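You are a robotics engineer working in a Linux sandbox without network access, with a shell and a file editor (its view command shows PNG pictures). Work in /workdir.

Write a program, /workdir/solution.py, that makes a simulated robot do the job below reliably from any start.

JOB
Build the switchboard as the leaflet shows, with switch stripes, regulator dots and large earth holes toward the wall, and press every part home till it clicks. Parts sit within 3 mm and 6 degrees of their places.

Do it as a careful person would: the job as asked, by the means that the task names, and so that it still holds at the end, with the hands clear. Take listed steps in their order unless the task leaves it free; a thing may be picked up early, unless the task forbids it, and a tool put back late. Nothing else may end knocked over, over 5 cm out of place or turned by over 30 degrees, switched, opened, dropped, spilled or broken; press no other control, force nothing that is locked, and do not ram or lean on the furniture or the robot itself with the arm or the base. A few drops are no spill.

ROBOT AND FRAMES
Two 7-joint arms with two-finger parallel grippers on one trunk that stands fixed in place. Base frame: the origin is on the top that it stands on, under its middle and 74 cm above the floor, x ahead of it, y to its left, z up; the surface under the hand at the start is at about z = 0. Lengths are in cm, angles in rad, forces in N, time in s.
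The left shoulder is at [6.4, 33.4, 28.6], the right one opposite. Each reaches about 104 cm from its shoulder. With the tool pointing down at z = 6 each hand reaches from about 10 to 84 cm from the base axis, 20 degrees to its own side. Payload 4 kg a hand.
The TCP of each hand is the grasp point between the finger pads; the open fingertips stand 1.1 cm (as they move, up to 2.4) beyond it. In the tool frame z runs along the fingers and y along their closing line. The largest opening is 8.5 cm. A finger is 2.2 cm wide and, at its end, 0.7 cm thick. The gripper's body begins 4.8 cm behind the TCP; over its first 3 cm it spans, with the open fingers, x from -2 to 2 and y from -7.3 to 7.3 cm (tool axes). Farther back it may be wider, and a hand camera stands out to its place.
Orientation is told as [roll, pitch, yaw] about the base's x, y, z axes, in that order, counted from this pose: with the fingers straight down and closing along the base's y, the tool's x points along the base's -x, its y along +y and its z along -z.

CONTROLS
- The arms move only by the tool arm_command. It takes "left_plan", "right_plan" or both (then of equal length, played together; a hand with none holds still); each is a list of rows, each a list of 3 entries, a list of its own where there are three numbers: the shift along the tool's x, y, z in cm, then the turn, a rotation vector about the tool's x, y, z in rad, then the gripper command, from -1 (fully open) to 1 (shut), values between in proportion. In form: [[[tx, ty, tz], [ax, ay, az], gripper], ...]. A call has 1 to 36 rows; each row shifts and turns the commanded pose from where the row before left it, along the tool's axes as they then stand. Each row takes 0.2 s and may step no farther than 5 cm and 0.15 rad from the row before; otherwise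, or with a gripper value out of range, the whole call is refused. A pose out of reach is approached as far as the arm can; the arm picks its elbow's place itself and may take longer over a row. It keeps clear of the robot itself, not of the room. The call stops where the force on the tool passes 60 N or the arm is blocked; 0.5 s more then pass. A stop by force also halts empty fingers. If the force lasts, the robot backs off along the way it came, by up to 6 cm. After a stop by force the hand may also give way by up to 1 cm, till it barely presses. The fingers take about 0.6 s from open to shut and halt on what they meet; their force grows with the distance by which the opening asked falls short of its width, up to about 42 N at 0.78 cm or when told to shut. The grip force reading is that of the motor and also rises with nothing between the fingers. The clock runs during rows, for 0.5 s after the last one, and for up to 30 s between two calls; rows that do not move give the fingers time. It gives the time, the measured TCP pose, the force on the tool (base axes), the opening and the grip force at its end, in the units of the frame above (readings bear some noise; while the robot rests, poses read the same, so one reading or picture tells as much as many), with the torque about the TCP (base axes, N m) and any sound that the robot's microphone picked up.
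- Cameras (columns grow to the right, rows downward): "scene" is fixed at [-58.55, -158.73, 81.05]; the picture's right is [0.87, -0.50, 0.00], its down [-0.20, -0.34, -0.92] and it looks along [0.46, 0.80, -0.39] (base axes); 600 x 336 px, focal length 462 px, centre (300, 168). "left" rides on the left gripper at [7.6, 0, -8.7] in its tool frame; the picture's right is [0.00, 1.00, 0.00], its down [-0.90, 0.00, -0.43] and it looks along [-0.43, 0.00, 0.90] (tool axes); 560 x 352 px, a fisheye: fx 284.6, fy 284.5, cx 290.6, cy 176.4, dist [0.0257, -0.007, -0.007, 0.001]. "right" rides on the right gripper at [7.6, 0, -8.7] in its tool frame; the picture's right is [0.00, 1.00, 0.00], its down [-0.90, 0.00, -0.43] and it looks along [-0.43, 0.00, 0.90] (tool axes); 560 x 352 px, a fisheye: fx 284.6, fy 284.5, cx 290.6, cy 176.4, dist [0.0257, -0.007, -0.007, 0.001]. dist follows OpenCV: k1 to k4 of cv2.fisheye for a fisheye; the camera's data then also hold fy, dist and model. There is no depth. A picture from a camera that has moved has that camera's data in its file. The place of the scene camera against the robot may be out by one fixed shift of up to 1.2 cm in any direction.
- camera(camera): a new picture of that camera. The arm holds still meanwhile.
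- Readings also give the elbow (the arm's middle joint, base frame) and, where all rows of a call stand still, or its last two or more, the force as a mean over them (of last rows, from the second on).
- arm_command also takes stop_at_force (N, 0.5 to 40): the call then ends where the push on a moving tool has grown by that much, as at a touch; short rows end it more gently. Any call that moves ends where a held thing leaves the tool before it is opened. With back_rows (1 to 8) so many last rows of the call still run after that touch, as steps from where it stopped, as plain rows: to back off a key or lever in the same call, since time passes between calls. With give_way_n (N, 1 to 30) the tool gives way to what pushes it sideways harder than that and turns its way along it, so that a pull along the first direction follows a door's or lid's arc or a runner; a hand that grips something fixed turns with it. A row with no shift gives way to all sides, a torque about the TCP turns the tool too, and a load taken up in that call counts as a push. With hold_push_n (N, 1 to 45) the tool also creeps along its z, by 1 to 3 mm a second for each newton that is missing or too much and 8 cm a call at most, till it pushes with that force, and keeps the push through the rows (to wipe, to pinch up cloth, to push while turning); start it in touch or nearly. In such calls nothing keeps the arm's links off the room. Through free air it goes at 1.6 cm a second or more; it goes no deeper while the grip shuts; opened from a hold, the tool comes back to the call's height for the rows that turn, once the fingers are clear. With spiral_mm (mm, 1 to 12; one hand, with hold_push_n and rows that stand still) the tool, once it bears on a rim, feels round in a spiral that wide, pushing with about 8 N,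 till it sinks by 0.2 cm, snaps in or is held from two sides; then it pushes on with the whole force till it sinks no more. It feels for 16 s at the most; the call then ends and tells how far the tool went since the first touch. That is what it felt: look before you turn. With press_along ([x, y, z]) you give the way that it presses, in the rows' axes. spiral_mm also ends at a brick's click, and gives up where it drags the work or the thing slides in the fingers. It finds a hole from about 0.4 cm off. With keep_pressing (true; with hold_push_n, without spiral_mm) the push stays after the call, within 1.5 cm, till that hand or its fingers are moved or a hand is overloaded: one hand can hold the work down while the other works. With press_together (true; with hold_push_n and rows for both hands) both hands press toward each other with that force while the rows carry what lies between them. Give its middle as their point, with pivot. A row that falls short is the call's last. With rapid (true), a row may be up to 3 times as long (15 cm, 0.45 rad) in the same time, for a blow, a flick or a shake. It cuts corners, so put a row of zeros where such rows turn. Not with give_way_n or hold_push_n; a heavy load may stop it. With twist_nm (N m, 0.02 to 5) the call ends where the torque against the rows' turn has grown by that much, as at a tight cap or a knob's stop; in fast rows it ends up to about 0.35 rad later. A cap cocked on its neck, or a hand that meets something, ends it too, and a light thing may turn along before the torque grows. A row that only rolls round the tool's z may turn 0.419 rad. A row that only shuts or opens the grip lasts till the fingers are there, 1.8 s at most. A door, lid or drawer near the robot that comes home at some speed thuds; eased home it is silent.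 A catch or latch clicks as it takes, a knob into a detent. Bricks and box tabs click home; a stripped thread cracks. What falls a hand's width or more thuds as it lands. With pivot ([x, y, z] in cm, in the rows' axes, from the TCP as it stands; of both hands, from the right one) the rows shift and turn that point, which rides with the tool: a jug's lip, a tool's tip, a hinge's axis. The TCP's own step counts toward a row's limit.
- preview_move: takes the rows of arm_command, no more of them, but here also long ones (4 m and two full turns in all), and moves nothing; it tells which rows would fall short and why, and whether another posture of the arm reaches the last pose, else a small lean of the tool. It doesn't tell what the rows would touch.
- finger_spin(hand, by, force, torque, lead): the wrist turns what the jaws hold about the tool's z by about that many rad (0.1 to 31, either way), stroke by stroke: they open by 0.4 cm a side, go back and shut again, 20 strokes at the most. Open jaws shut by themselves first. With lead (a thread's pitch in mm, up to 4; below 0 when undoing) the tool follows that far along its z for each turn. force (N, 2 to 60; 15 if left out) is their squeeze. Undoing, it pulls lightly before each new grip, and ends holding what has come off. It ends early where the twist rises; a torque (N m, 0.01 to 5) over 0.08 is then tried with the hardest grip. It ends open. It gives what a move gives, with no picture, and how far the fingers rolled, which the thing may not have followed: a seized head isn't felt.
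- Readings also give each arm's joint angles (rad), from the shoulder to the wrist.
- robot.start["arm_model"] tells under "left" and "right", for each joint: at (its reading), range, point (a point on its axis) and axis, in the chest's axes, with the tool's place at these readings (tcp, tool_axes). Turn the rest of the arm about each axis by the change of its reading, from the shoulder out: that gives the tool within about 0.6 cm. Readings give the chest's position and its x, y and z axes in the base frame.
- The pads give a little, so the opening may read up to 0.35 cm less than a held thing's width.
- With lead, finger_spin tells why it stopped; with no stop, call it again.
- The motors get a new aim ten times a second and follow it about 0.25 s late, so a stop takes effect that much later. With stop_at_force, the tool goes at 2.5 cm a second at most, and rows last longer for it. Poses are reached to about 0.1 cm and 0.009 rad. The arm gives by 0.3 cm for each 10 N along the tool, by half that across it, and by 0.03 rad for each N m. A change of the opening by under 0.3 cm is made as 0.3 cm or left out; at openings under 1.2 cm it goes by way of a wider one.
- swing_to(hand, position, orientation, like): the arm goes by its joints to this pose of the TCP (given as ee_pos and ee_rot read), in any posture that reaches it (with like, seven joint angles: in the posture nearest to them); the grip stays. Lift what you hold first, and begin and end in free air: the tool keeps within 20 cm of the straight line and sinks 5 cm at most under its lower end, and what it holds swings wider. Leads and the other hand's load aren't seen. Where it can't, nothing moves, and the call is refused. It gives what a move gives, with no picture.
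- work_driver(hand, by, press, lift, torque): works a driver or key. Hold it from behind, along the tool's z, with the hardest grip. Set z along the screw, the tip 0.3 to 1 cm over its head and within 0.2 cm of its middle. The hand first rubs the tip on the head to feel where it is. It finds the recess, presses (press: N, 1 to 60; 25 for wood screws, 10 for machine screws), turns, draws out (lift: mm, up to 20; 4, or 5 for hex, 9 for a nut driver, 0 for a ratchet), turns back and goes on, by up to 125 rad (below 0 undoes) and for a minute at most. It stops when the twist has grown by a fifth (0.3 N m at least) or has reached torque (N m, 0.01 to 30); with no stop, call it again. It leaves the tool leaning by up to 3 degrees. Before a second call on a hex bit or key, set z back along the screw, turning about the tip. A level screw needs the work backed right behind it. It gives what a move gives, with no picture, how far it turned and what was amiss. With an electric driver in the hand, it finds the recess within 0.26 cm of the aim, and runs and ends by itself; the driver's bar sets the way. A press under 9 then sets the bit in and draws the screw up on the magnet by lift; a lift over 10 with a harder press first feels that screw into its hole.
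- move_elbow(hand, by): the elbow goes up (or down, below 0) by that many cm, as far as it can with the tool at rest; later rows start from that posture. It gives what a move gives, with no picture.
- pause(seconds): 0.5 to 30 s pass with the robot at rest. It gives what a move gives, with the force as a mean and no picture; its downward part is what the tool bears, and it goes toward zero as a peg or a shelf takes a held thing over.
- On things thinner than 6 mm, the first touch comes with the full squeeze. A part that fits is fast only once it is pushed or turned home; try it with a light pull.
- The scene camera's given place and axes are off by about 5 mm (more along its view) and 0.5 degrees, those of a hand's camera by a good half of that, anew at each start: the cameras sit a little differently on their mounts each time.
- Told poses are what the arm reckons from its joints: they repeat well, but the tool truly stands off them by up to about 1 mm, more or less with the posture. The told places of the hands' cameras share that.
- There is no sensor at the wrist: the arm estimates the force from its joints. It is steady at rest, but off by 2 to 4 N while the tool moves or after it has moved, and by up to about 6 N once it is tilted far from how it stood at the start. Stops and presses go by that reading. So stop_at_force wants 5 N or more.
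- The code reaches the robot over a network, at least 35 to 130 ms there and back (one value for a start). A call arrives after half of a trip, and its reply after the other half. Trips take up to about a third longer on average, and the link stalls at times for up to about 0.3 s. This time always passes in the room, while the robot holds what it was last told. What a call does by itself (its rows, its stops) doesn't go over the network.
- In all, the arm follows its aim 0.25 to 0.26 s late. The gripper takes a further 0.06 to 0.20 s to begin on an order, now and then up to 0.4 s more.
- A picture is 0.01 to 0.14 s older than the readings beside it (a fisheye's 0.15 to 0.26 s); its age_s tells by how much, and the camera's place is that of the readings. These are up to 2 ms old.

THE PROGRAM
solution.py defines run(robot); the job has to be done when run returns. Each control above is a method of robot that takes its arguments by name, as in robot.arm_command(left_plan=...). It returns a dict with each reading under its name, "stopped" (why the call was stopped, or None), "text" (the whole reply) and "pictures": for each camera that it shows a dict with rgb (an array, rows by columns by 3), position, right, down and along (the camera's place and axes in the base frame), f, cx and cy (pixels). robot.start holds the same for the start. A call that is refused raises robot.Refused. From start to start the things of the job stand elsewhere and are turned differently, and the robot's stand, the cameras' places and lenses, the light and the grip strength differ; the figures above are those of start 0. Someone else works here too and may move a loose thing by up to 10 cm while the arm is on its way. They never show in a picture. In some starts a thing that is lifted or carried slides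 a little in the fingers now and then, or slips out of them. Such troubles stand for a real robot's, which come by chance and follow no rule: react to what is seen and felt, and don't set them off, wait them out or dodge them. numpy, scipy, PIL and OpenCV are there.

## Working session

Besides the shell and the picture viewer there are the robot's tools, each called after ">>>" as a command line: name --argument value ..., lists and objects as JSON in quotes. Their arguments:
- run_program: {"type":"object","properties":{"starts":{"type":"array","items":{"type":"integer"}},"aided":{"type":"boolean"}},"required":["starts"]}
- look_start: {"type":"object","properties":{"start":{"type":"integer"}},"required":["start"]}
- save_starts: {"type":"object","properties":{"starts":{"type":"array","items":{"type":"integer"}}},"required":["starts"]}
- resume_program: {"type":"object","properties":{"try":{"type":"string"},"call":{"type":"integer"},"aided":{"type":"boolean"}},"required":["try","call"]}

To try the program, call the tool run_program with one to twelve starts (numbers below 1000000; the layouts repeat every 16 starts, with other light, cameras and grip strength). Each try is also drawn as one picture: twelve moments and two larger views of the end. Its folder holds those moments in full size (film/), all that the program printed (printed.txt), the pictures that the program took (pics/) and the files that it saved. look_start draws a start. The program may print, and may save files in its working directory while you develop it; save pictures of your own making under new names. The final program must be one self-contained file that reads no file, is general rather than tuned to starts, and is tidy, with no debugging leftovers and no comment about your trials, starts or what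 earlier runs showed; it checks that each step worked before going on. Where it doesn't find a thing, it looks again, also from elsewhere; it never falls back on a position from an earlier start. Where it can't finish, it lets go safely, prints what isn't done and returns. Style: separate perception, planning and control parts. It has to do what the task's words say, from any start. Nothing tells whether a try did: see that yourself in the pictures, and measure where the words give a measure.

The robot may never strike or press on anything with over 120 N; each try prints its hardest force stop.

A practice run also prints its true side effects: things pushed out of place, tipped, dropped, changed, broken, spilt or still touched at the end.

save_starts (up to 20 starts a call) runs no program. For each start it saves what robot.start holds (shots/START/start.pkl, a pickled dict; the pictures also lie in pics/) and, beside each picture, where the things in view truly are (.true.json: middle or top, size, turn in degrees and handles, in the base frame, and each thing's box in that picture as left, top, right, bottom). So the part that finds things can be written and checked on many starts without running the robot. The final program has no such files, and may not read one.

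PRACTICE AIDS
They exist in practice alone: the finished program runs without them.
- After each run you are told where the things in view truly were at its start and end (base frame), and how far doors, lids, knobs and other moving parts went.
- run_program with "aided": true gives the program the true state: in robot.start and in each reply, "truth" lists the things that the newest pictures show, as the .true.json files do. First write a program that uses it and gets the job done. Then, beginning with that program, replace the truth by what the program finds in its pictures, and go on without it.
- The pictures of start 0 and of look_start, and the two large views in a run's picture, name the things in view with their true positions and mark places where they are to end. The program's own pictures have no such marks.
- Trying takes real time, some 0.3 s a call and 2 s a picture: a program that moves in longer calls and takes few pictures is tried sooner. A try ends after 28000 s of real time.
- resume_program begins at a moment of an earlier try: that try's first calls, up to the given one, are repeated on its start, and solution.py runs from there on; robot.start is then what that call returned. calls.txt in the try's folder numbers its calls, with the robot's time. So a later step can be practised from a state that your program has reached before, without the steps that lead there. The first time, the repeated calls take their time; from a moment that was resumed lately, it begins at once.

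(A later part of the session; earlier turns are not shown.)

```bash
cd /workdir && cat src/h_plan.py && cat dev/debug.py
```

```text
# ======================================================================================
# Planning: grasps, moves and views
# ======================================================================================

BITE = 0.75
SIGHT_LINE = unit(np.array([-0.3, 0, 0.95]))
SEAT_CLEARANCE = 3.0
SEATING_TILTS = np.radians([0, 10, -10, 20, -20])
TURNING_TILTS = np.radians([0, 10, -10, 20, -20, 28, -28, 35, -35, -42, 45, 52, 58])
CHANGE_OF_ARM = 14.0
NUDGES = (4.0, 9.0)
ANYHOW = 3    # for a number of put-downs: into the open first, with no plan beyond that
# Searches in their order: put-downs on the way, cramped grasps, and the cost at which an earlier find will do.
SEARCHES = [(0, False, 25), (0, True, 50), (1, False, 65), (1, True, 100), (2, False, 115), (2, True, 160),
            (ANYHOW, True, np.inf)]


@dataclass
class Grasp:
    hold: np.ndarray    # the part's pose in the tool's frame
    meant: np.ndarray   # the same, as it was planned
    width: float
    opening: float
    cost: float
    slack: float = 1.1  # how much sooner than planned the part may touch the table

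    def hand(self):
        return hand_balls(self.opening, self.width)

    def tool_for(self, target):
        """The tool's pose with the part at this target, or a little higher to keep the fingers off the table."""
        tool = target @ inverse(self.hold)
        return shifted(tool, np.clip(0.22 - lowest(carried(tool, self.hand())), 0, 0.6) * Z)


@dataclass
class Goal:
    """Where a held part goes next: to its seat, or else to the table."""
    station: Station
    target: np.ndarray
    seating: bool
    cost: float


@dataclass
class Move:
    part: Part
    grasp: Grasp
    pick: Station
    goal: Goal

    @property
    def cost(self):
        return self.pick.cost + self.goal.cost


def manners_for(part, for_seating, cramped):
    """Variants of a grasp: spare opening, least height of the fingertips, shift along the pads, and cost.

    For cramped places the fingers may also open less, stay higher or take the part off its middle.
    """
    manners = [(1.3, 0, 0, 0)] + [(0.7, 0, 0, 18)] * cramped
    if for_seating:
        return manners
    if part.kind is COVER:
        return manners + [(1.0, 0, shift, 20 + 8 * abs(shift)) for shift in np.arange(-9, 9.1, 1.5) if cramped]
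    if part.stray:
        heights = np.maximum(place(part.pose, part.kind.grip_point)[2] + np.arange(-1.8, 2, 0.25), 0)
        manners = [(spare, height, 0, cost) for spare, *_, cost in manners for height in np.unique(heights)]
    elif cramped and part.box.corners()[:, 2].max() > 2:
        manners += [(1.3, 1.25, 0, 25), (0.7, 1.25, 0, 40)]
    if cramped:
        manners += [(1.0, height, shift, cost + 45) for spare, height, _, cost in manners if spare > 1
                    for shift in (-0.6, 0.6)]
    return manners


def grasps_of(part, for_seating, cramped):
    """Ways to take a part as it lies, each as (grasp, tool pose, way back from it)."""
    kind, result = part.kind, []
    shallow = for_seating or kind is COVER
    if for_seating and kind is not COVER and (part.stray or not part.upright):
        return result
    manners = manners_for(part, for_seating, cramped)
    frames = [part.pose @ alike for alike in kind.alike()] if for_seating or kind.symmetry == 0 else [part.pose]
    for at, axis in itertools.product(frames, [1] if shallow else [1, 2] if kind.symmetry == 0 else [1, 0, 2]):
        if abs(at[2, axis]) > (0.72 if part.stray else 0.2):
            continue
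        slant = turn_between(Z, at[:3, 2]) if shallow else turn_between(at[:3, axis] * [1, 1, 0], at[:3, axis])
        slant = slant if part.stray else np.eye(3)
        closing, width = at[:3, axis] @ slant, kind.grip_width(axis)
        point = place(at, kind.shape.centre if axis == 2 else kind.grip_point)
        yaws = np.arctan2(closing[1], closing[0]) + np.array([0.5, -0.5]) * np.pi
        for yaw, tilt, manner in itertools.product(yaws, SEATING_TILTS if shallow else TURNING_TILTS, manners):
            spare, height, shift, cost = manner
            corner, ahead = 1.1 * abs(np.sin(tilt)), flat_pose(0, 0, 0, yaw)[:3, 0]
            depth = (BITE - corner) / np.cos(tilt) if shallow else 1.1
            lift = max(0, height + 0.25 - (point[2] - depth * np.cos(tilt) - corner))
            if kind is COVER and abs(place(inverse(at), point + shift * ahead)[0]) > 8:
                continue
            middle = pose(point, slant) @ pose(lift * Z + shift * ahead, tool_axes(yaw, tilt))
            tool = middle @ pose((depth - fingertip(width)) * Z)
            hold = inverse(tool) @ at
            if part.stray and not shallow:
                bite = -kind.block.distance(place(inverse(hold), fingertip(width) * Z))
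                if bite < 0.3:
                    continue
                cost += 70 * ramp(bite, 1.0, 0.3)
            cost += 330 * abs(tilt) if shallow else 6 * abs(tilt) + 15 * (axis == 2) + 30 * (1 - slant[2, 2])
            cost += 40 * sum(gap < 1.5 and angle < 0.2 for gap, angle in (pose_gap(tool, bad) for bad in part.failed))
            grasp = Grasp(hold, hold, width, width + spare, cost)
            result.append((grasp, tool, HOVER * slant[:, 2]))
            if cramped and abs(tilt) > 0.3 and not part.stray:
                result.append((replace(grasp, cost=cost + 10), tool, -HOVER * tool[:3, 2]))
    return result


def load_balls(kind, hold):
    """Points all over a held part, in the tool's frame."""
    low, high = kind.shape.low, kind.shape.high
    points = grid(*[np.linspace(a, b, 2 + int((b - a) / 4)) for a, b in zip(low, high)])
    return np.column_stack([place(hold, points), np.zeros(len(points))])


class Planner:
    """Chooses what the arms do; it moves nothing."""

    def __init__(self, scene, arms, active=None):
        self.scene, self.arms, self.active = scene, arms, active
        self.bumps = np.zeros((0, 3))   # where a tool was when its arm was stopped on its way
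        self.parked = {side: self.parking(side) for side in SIDES}

    def space(self, side, without=None, as_now=False):
        """The room for one arm, with the other arm parked, or as it stands now."""
        other = next(arm for arm in self.arms.values() if arm.side != side)
        joints = other.joints if as_now else self.parked[other.side]
        return Space(side, self.arms[side].kinematics, self.scene.obstacles(without, exact=True),
                     other.kinematics.balls(joints, other.opening))

    def parking(self, side):
        """A posture high over the arm's own base, turned away from the other arm."""
        kinematics = self.arms[side].kinematics
        postures = np.array([tuck + heading * np.eye(7)[0] for tuck in TUCKED for heading in np.linspace(-2, 2, 21)])
        postures *= kinematics.signs
        space = Space(side, kinematics, self.scene.obstacles())
        clearance = space.clearance(postures, hand_balls(WIDEST, 0) + [0, 0, 0, 5])
        elbow, wrist, tools = kinematics.forward(postures)
        outward = np.sign(kinematics.shoulder[1]) * (elbow + 0.7 * wrist)[:, 1]
        cost = 4 * np.abs(postures[:, 0]) + 50 * self.near_bump(tools[:, :3, 3])
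        return postures[np.argmax(10 * clearance + outward - cost)]

    def note_bump(self, side):
        self.bumps = np.vstack([self.bumps, self.arms[side].tool[:3, 3]])
        self.parked[side] = self.parking(side)

    def near_bump(self, points):
        return ramp(cdist(points, self.bumps).min(1, initial=np.inf), 12, 6)

    def route(self, side, goal, hand, loaded=False):
        def surcharge(points):
            risk_of_fall = 0.5 * ~self.scene.over_table(points) + 0.006 * np.maximum(points[:, 2] - 16, 0)
            return loaded * risk_of_fall + 0.5 * self.near_bump(points)

        return self.space(side, as_now=True).route(self.arms[side].joints, goal, hand, surcharge)

    # ---- moving parts

    def next_move(self, parts, seat):
        """The first move of a good way to bring one of these parts to the seat, or None.

        Parts of another kind are only brought to the table.
        """
        starts = {side: arm.joints for side, arm in self.arms.items()}
        best = None
        for (stops, cramped, good_enough), part in itertools.product(SEARCHES, parts):
            if best and best.cost < good_enough:
                break
            if part.kind is seat.kind or stops == ANYHOW:
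                move = self.best_move(part, seat, stops, starts, self.active, cramped)
                best = move if move and (not best or move.cost < best.cost) else best
        return best

    def picks(self, part, for_seating, cramped, starts, active):
        """Each (grasp, station) from which an arm can take the part, cheapest first."""
        grasps, found = grasps_of(part, for_seating, cramped), []
        for side, opening in itertools.product(starts, {entry[0].opening for entry in grasps}):
            group, tools, aways = zip(*[entry for entry in grasps if entry[0].opening == opening])
            space, aways = self.space(side, part), np.array(aways)
            lifted = carried(np.array([[pose(share * away) for share in (0.3, 0.6)] for away in aways]),
                             load_balls(part.kind, part.pose))
            dragging = (aways[:, 2] < HOVER - 0.01) & (space.gap(lifted).min(1) < 0.3) & (not part.stray)
            extra = np.where(dragging, np.inf, [grasp.cost + CHANGE_OF_ARM * (side != active) for grasp in group])
            stations = space.stations(np.array(tools), group[0].hand(), starts[side], extra, aways)
            found += [(group[station.index], station) for station in stations]
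        return sorted(found, key=lambda entry: entry[1].cost)

    def best_move(self, part, seat, stops, starts, active, cramped=False):
        """The best first move if the part is put down this many times on its way."""
        moves = []
        for grasp, pick in self.picks(part, stops == 0, cramped, starts, active):
            if len(moves) >= max(1, 4 - stops - (stops > 1)) or any(pick.cost > move.cost for move in moves):
                break
            goal = self.best_goal(part, grasp, seat, stops, {**starts, pick.side: pick.joints}, pick.side)
            moves += [Move(part, grasp, pick, goal)] if goal else []
        return min(moves, key=lambda move: move.cost, default=None)

    def best_goal(self, part, grasp, seat, stops, starts, side):
        if stops == 0:
            return self.goal_at(side, part, grasp, seat.pose(self.scene.boards[side]), True, starts[side])
        places, goals = self.table_goals(side, part, grasp, starts[side], stops), []
        if stops == ANYHOW:
            return next((goal for goal in places if apart(goal.target[:3, 3], part.centre) > 6), None)
        for goal in places[:24 // stops ** 2]:
            there = replace(part, pose=goal.target, stray=False, failed=[])
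            after = self.best_move(there, seat, stops - 1, {**starts, side: goal.station.joints}, side)
            goals += [replace(goal, cost=goal.cost + after.cost)] if after else []
            if len(goals) >= 7 - 3 * stops:
                break
        return min(goals, key=lambda goal: goal.cost, default=None)

    def goal_at(self, side, part, grasp, target, seating, start):
        """The goal that brings the held part to this pose, or None."""
        lift = SEAT_CLEARANCE if seating else 0
        tool = shifted(grasp.tool_for(target), lift * Z)
        space = self.space(side, part)
        stations = space.stations(tool[None], grasp.hand(), start, away=(HOVER - lift) * Z)
        if stations and (seating or space.gap(load_balls(part.kind, target)) > 0.8):
            return Goal(stations[0], target, seating, stations[0].cost)
        return None

    def any_goal(self, side, part, grasp):
        """Some place for a held part that cannot go where it was meant to."""
        start = self.arms[side].joints
        goals = self.table_goals(side, part, grasp, start, 1) or self.table_goals(side, part, grasp, start, ANYHOW)
        goal = goals[0] if goals else self.goal_at(side, part, grasp, part.pose, False, start)
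        if goal is None:
            raise Trouble(f"there is no room to set the {part.kind.name} down")
        return goal

    def table_goals(self, side, part, grasp, start, stops):
        """Places on the table where the held part can be stood, cheapest first. At its last stop it stands upright."""
        kind, goals = part.kind, []
        rests = [rest for rest in kind.rests if stops == ANYHOW or rest[2, 2] > -0.5]
        for rest in rests[:1] if stops == 1 or kind is COVER else rests:
            tool = grasp.tool_for(rest)
            if abs(tool[2, 1]) > 0.15 or not -0.76 < np.arctan2(tool[2, 0], -tool[2, 2]) < 1.07:
                continue
            spots, costs = self.free_spots(part, self.arms[side].kinematics.shoulder)
            yaws = np.linspace(0, 2 * np.pi, 12, endpoint=False)
            places = np.array([flat_pose(*spot, yaw) for spot in spots for yaw in yaws]).reshape(-1, 4, 4)
            extra = np.repeat(costs, len(yaws)) + (200 if kind is COVER else 20)
            stations = self.space(side, part).stations(places @ tool, grasp.hand(), start, extra)
            goals += [Goal(station, places[station.index] @ rest, False, station.cost) for station in stations]
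        goals.sort(key=lambda goal: goal.cost)
        rank = [sum(apart(goal.target[:3, 3], other.target[:3, 3]) < 3 for other in goals[:index])
                for index, goal in enumerate(goals[:150])]
        return [goal for goal, count in zip(goals, rank) if count < 2]

    def free_spots(self, part, shoulder):
        """Some well spread points of bare table, and what each costs."""
        points, room = self.scene.room(part)
        room = room - np.linalg.norm(part.kind.shape.high[:2])
        reach = np.linalg.norm((points - shoulder)[:, :2], axis=1)
        cost = 10 * ramp(room, 6, 1.5) + 0.08 * np.linalg.norm((points - part.centre)[:, :2], axis=1)
        cost += 0.1 * np.linalg.norm((points - self.scene.board[:3, 3])[:, :2], axis=1)
        cost += 10 * ramp(abs(reach - 48), 14, 30)
        cost[(room < 1.5) | (reach > 88) | (reach < 16)] = np.inf
        spots, costs = [], []
        while len(spots) < 18 and np.isfinite(cost.min(initial=np.inf)):
            spots.append(points[cost.argmin()])
            costs.append(cost.min())
            cost[np.linalg.norm(points - spots[-1], axis=1) < 7] = np.inf
        return spots, costs

    def nudge_station(self, part):
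        """The station for sliding a part to where it can be taken, or None; its hover is over the stroke's start."""
        starts, offers = {side: arm.joints for side, arm in self.arms.items()}, []
        hand, corners, around = hand_balls(0, 0), part.box.corners(), self.space(self.active, part)
        headings = yaw_of(self.scene.board) + np.arange(12) * np.pi / 6
        yaws, tilts, rolls = grid(headings, [0.1, 0.4, 0.65, 0.85], np.arange(4) * np.pi / 2).T
        tips = np.array([pose((0.5 + 0.7 * tilt) * Z, tool_axes(yaw, tilt) @ turn(Z * roll)) @ pose(-fingertip(0) * Z)
                         for yaw, tilt, roll in zip(yaws, tilts, rolls)])
        for heading, length in grid(headings, NUDGES if corners[:, 2].min() < 0.5 else []):
            way = flat_pose(0, 0, 0, heading)[:3, 0]
            there = replace(part, pose=shifted(part.pose, length * way), failed=[])
            gaps = around.gap(load_balls(part.kind, part.pose) + np.linspace(0, length, 5)[:, None, None] * [*way, 0])
            free = gaps.min() > min(gaps[0], 1) - 0.5 and self.scene.over_table(there.centre)
            picks = free and self.picks(there, False, True, starts, None)
            rear = part.centre * [1, 1, 0] + ((corners - part.centre) @ way).min() * way
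            for side, run_up in itertools.product(SIDES if picks else [], (2.0, 3.2)):
                firsts, stroke = shifted(tips, rear - run_up * way), (run_up - 1 + length) * way
                extra = np.full(len(tips), np.inf)
                for first in self.space(side).stations(firsts, hand, starts[side], 20 * tilts):
                    extra[first.index] = first.cost + picks[0][1].cost + 400 / len(picks) + 5 * length
                offers += self.space(side, part).stations(shifted(firsts, stroke), hand, starts[side], extra,
                                                          HOVER * Z - stroke)
        return min(offers, key=lambda station: station.cost, default=None)

    def press_station(self, seat):
        """The station from which the fingertips press the part home, and their pose once it is home."""
        kind, offers = seat.kind, []
        beside = sum(np.sign(other.column - seat.column) for other in self.scene.seated if other.row == seat.row
                     and abs(other.column - seat.column) < 1.6) * (kind.family == "narrow")
        quarters = [0, 2] if kind.family == "narrow" else range(4)
        yaws, tilts = grid(np.array(quarters) * np.pi / 2, SEATING_TILTS).T
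        for side, arm in self.arms.items():
            at = seat.pose(self.scene.boards[side])
            point = place(at, (-0.15 * beside, 0, kind.press_height))
            tools = np.array([pose(point, tool_axes(yaw_of(at) + yaw, tilt))
                              @ pose((1.1 * np.sign(tilt), 0, -fingertip(kind.press_opening)))
                              for yaw, tilt in zip(yaws, tilts)])
            extra = 150 * np.abs(tilts) + 3 * CHANGE_OF_ARM * (side != self.active)
            stations = self.space(side).stations(shifted(tools, SEAT_CLEARANCE * Z), hand_balls(WIDEST, 0), arm.joints,
                                                 extra, (HOVER - SEAT_CLEARANCE) * Z)
            offers += [(station, tools[station.index]) for station in stations]
        if not offers:
            raise Trouble(f"no hand can press the {kind.name}")
        return min(offers, key=lambda offer: offer[0].cost)

    # ---- looking

    def view_stations(self, side, eyes, yaws, tilts, rise=0.0):
        """Tool poses that put the camera at each of these points with each yaw and tilt, as far as possible."""
        arm = self.arms[side]
        tools = np.array([pose(eye, tool_axes(yaw, tilt)) @ pose(-arm.camera[:3, 3])
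                          for eye, yaw, tilt in zip(eyes, yaws, tilts)])
        hand = hand_balls(WIDEST, WIDEST) + [0, 0, 0, 2]
        return self.space(side).stations(tools, hand, arm.joints, CHANGE_OF_ARM * (side != self.active), rise * Z)

    def views_of(self, side, point, yaws, distances, rise=0.0):
        """Stations from which the camera looks at the point, just past the fingers."""
        yaws, tilts, distances = grid(yaws, np.radians([0, 20, -15, 45]), distances).T
        eyes = [point - distance * tool_axes(yaw, tilt) @ SIGHT_LINE
                for yaw, tilt, distance in zip(yaws, tilts, distances)]
        extra = 15 * np.abs(tilts) + distances
        stations = [replace(station, cost=station.cost + extra[station.index])
                    for station in self.view_stations(side, eyes, yaws, tilts, rise)]
        return sorted(stations, key=lambda station: station.cost)

    def any_views(self, point, yaws, distances):
        stations = [station for side in SIDES for station in self.views_of(side, point, yaws, distances)]
        return sorted(stations, key=lambda station: station.cost)

    def board_views(self, side, yaw):
        """Stations that look at the board from about this side, both from their hover and from close by."""
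        centre = self.scene.board[:3, 3]
        return (self.views_of(side, centre, [yaw], (15, 19), 9)
                or self.views_of(side, centre, [yaw - 0.6, yaw, yaw + 0.6], (17, 24, 34), 6))

    def best_survey(self, sides):
        """The station that shows most of the unsearched table for its cost, and how many square cm it shows."""
        cells, weights = self.scene.unsearched_cells()
        places = grid(np.arange(-50, 51, 12.5), np.arange(-36, 37, 12), [36, 46], np.arange(8) * np.pi / 4, [0.1, 0.5])
        offers = [(0.0, 0.0, None)]
        for side in sides:
            arm = self.arms[side]
            stations = self.view_stations(side, place(self.scene.ground, places[:, :3]), places[:, 3], places[:, 4])
            for station in stations[:400]:
                area = weights @ self.scene.searchable(replace(arm.blank, frame=station.tool @ arm.camera), cells)
                offers.append((area / (station.cost + 15), area, station))
        return max(offers, key=lambda offer: offer[0])[:0:-1]


# ---------------- development wrapper ----------------
import pickle, time, io, os, traceback, functools
np.set_printoptions(precision=2, suppress=True, linewidth=200)
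DBG = dict(t=0.0, n=0, pic=0, truth=None, job=None)
import builtins
def _log(*a):
    with open('log.txt', 'a') as f: builtins.print(f"{DBG['t']:6.1f} #{DBG['n']}", *a, file=f)
def print(*a):
    _log('!!', *a); builtins.print(f"#{DBG['n']}", str(a[0])[:110])
def _named():
    N = {k: v for k, v in globals().items() if isinstance(v, (type, Kind)) and getattr(v, '__module__', None) == Job.__module__}
    N.update({f'seat{i}': s for i, s in enumerate(SEATS)}); return N
def dbg_dump(obj, name, robot=None):
    ids = {id(v): k for k, v in _named().items()}
    class P(pickle.Pickler):
        def persistent_id(s, o): return 'robot' if isinstance(o, Spy) else ids.get(id(o))
    with open(name, 'wb') as f: P(f).dump(obj)
def dbg_load(name, robot=None):
    N = _named(); N['robot'] = robot
    class U(pickle.Unpickler):
        def persistent_load(s, k): return N[k]
    return U(open(name, 'rb')).load()
class Spy:
    def __init__(s, r): s.r = r; s.start = r.start; s.Refused = r.Refused
    def __getattr__(s, name):
        def f(**k):
            DBG['cpu'] = round(time.process_time() - DBG.get('cpu0', 0), 2)
            try: rep = getattr(s.r, name)(**k); DBG['cpu0'] = time.process_time()
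            except s.r.Refused as e: _log('REFUSED', name, str(e)[:100], np.array(k.get('like', []))); raise
            DBG['text'] = rep.get('text', ''); DBG['n'] += 1; DBG['t'] = rep.get('t', DBG['t'])
            if DBG['t'] > DBG.get('limit', 2800): _log('TIME LIMIT'); builtins.print('TIME LIMIT'); raise SystemExit
            if name == 'camera': DBG['truth'] = rep.get('truth'); DBG['raw'] = rep['pictures']
            odd = {a: str(b)[:150] for a, b in rep.items() if b is not None and not a.startswith(('left_', 'right_', 'chest', 'text', 'truth', 'pictures', 'left joints', 'right joints', 'stopped in', 'taken', 'stops so far')) and a != 't'}
            if odd and not (list(odd) == ['stopped'] and 'stop_at_force' in k and 'left the' not in odd['stopped']): _log('  ~', name, odd)
            return rep
        return f
def _things():
    T = DBG['truth']; return [] if T is None else T['things'] if isinstance(T, dict) else T
def _near(p):
    T = _things()
    if not T: return ''
    t = min(T, key=lambda t: np.linalg.norm(np.array(t['centre']) - p)); return f"| true {t['name'][:11]} d={np.array(t['centre']) - p} yaw {t['yaw']} tilt {t['tilt']}"
def _tilt(T): return round(np.degrees(np.arctan2(T[2, 0], -T[2, 2])))
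def _wrap(cls, name, after=None, before=None):
    f = getattr(cls, name) if cls else globals()[name]
    @functools.wraps(f)
    def g(*a, **k):
        if before: before(*a, **k)
        r = f(*a, **k)
        if after: after(r, *a, **k)
        return r
    setattr(cls, name, g) if cls else globals().__setitem__(name, g)
def _pic(r, job):
    DBG['pic'] += 1; a = job.arm; raw = DBG['raw'][a.side]
    dbg_dump(dict(raw=raw, mount=a.mount, tool=a.tool, opening=a.opening, robot=r.robot, truth=_things(), load=job.load, side=a.side, boards=job.scene.boards,
                  parts=job.scene.parts, seated=job.scene.seated, leaflet=job.scene.leaflet, rest=job.scene.cover_rest), f"p{DBG['n']:04d}.pkl")
_wrap(Job, 'take_picture', _pic)
_wrap(Job, 'retry', before=lambda job, *a, **k: DBG.update(job=job))
_wrap(Job, 'get_clear', before=lambda job: dbg_dump(job, f"t{DBG['n']:04d}.pkl"))
_wrap(None, 'calibrate', lambda r, P, *a: _log('calibrate', len(P), r[0][:3, 3], round(np.degrees(yaw_of(r[0])), 2), r[1][:3, 3], np.degrees(turn_vector(r[1][:3, :3])), round(r[2], 2)))
def _inventory(r, job, *a):
    if DBG.get('inv') == DBG['pic'] or (a[1] == 10 and not any(job.scene.spare(s.kind) for s in SEATS)): return
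    DBG['inv'] = DBG['pic']
    _log('survey', len(job.scene.parts), 'parts; spare', {k.name: job.scene.spare(k) for k in SMALL_KINDS + [COVER] if job.scene.spare(k)}, 'clutter', [place(inverse(job.scene.ground), b.frame[:3, 3])[:2].round().tolist() for b in job.scene.clutter])
_wrap(Job, 'survey', _inventory)
def _fill(job, seat):
    i = SEATS.index(seat); _log(f'=== seat {i} {seat.kind.name}'); dbg_dump((job, DBG['n'], i), f"s{DBG['n']:04d}.pkl")
_wrap(Job, 'fill', before=_fill)
def _take(job, m):
    p = m.part; d = sorted(p.doubts.values()) + [0]
    _log(f"take {m.pick.side[0]} {p.kind.name} at {p.centre} up {p.pose[2,2]:.2f} tilt {_tilt(m.pick.tool)} w {m.grasp.width:.1f}/{m.grasp.opening:.1f} cost {m.cost:.0f} doubt {d[1]:.1f} ->", 'seat' if m.goal.seating else m.goal.target[:2, 3], _tilt(m.goal.station.tool), _near(p.centre))
_wrap(Job, 'take', before=_take)
def _hold(r, pic, tool, kind, hold):
    c = kind.shape.centre; _log(f"  hold fit {r[1]:.2f} d {place(r[0], c) - place(hold, c)} rot {np.degrees(turn_vector(r[0][:3,:3] @ hold[:3,:3].T)).round(1)}", _near(place(tool @ r[0], c)))
_wrap(None, 'measure_hold', _hold)
_wrap(None, 'shows_seated', lambda r, pic, kind, home: _log(f"  seated {r}", _near(place(home, kind.shape.centre))))
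_wrap(None, 'locate_stray', lambda r, P, T, S, kind, c: _log(f"  STRAY {kind.name} {len(P)} views at {c}:", r and (place(r[0], kind.shape.centre), 'tilt', round(np.degrees(np.arccos(r[0][2,2]))), round(r[1], 2), _near(place(r[0], kind.shape.centre)))))
def _feel(r, arm, goal, force, *a):
    if force not in (10, 12) or not r: _log(f"  feel {force} {'ok' if r else 'STOP'} left {(arm.tool - goal)[:3,3]} push {arm.push}")
_wrap(Arm, 'feel', _feel)
_wrap(Arm, 'seek', lambda r, arm, f: _log('  seek', (arm.tool - DBG['seek'])[:3, 3], arm.push, DBG['text'][:0]), lambda arm, f: DBG.update(seek=arm.tool))
_wrap(Arm, 'back_off', lambda r, arm, g: np.linalg.norm((arm.tool - arm.aim)[:3, 3]) > 0.15 and _log('  OFF AIM', (arm.tool - arm.aim)[:3, 3]))
def _line(r, arm, goal, *a, **k):
    if arm.push > 12 and not k: _log(f"    push {arm.push} z {arm.tool[2,3]}")
_wrap(Arm, 'line', _line)
def _swing0(arm, joints, *a, **k): DBG['sw'] = (arm.joints.copy(), DBG['t'], DBG['n'])
def _swing(r, arm, joints, *a, **k):
    j0, t0, n0 = DBG['sw']
    if DBG['n'] == n0 + 1 and DBG.get('swn') != DBG['n']:
        DBG['swn'] = DBG['n']
        with open('swings.txt', 'a') as f: builtins.print(DBG['n'], int(arm.side == 'left'), int(r), round(DBG['t'] - t0, 2), *j0, *np.round(joints, 3), *arm.joints, arm.opening, DBG.get('cpu', 0), file=f)
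_wrap(Arm, 'swing', _swing, _swing0)
_wrap(Scene, 'lose', before=lambda s, p: _log('  lose', p.kind.name, p.centre))
_wrap(Job, 'look_from', lambda r, job, st: _log('  view', st.side[0], place(inverse(job.scene.ground), r.eye).round(), len(job.scene.parts)))
_wrap(Planner, 'nudge_station', lambda r, pl, p: _log('nudge', p.centre, r and (r.side, r.cost, (r.tool - r.hover)[:3, 3], r.tool[:3, 2])))
_run = run
def run(robot):
    spy = Spy(robot); t0 = time.process_time()
    try:
        if RESUME:
            job, DBG['n'], i = dbg_load(RESUME, spy); np.random.seed(1)
            try:
                for seat in SEATS[i:STOP]: job.retry(job.fill, seat, attempts=10)
            except (Trouble, DeadEnd) as e: _log('STOPPED', e)
            if STOP >= 16: job.finish()
        else:
            if STOP < 16: _wrap(Job, 'fill', before=lambda job, seat: (_ for _ in ()).throw(SystemExit) if SEATS.index(seat) >= STOP else None)
            _run(spy)
    except SystemExit: pass
    except Exception: _log(traceback.format_exc()); builtins.print(traceback.format_exc()[-700:])
    _log('cpu', round(time.process_time() - t0))
```

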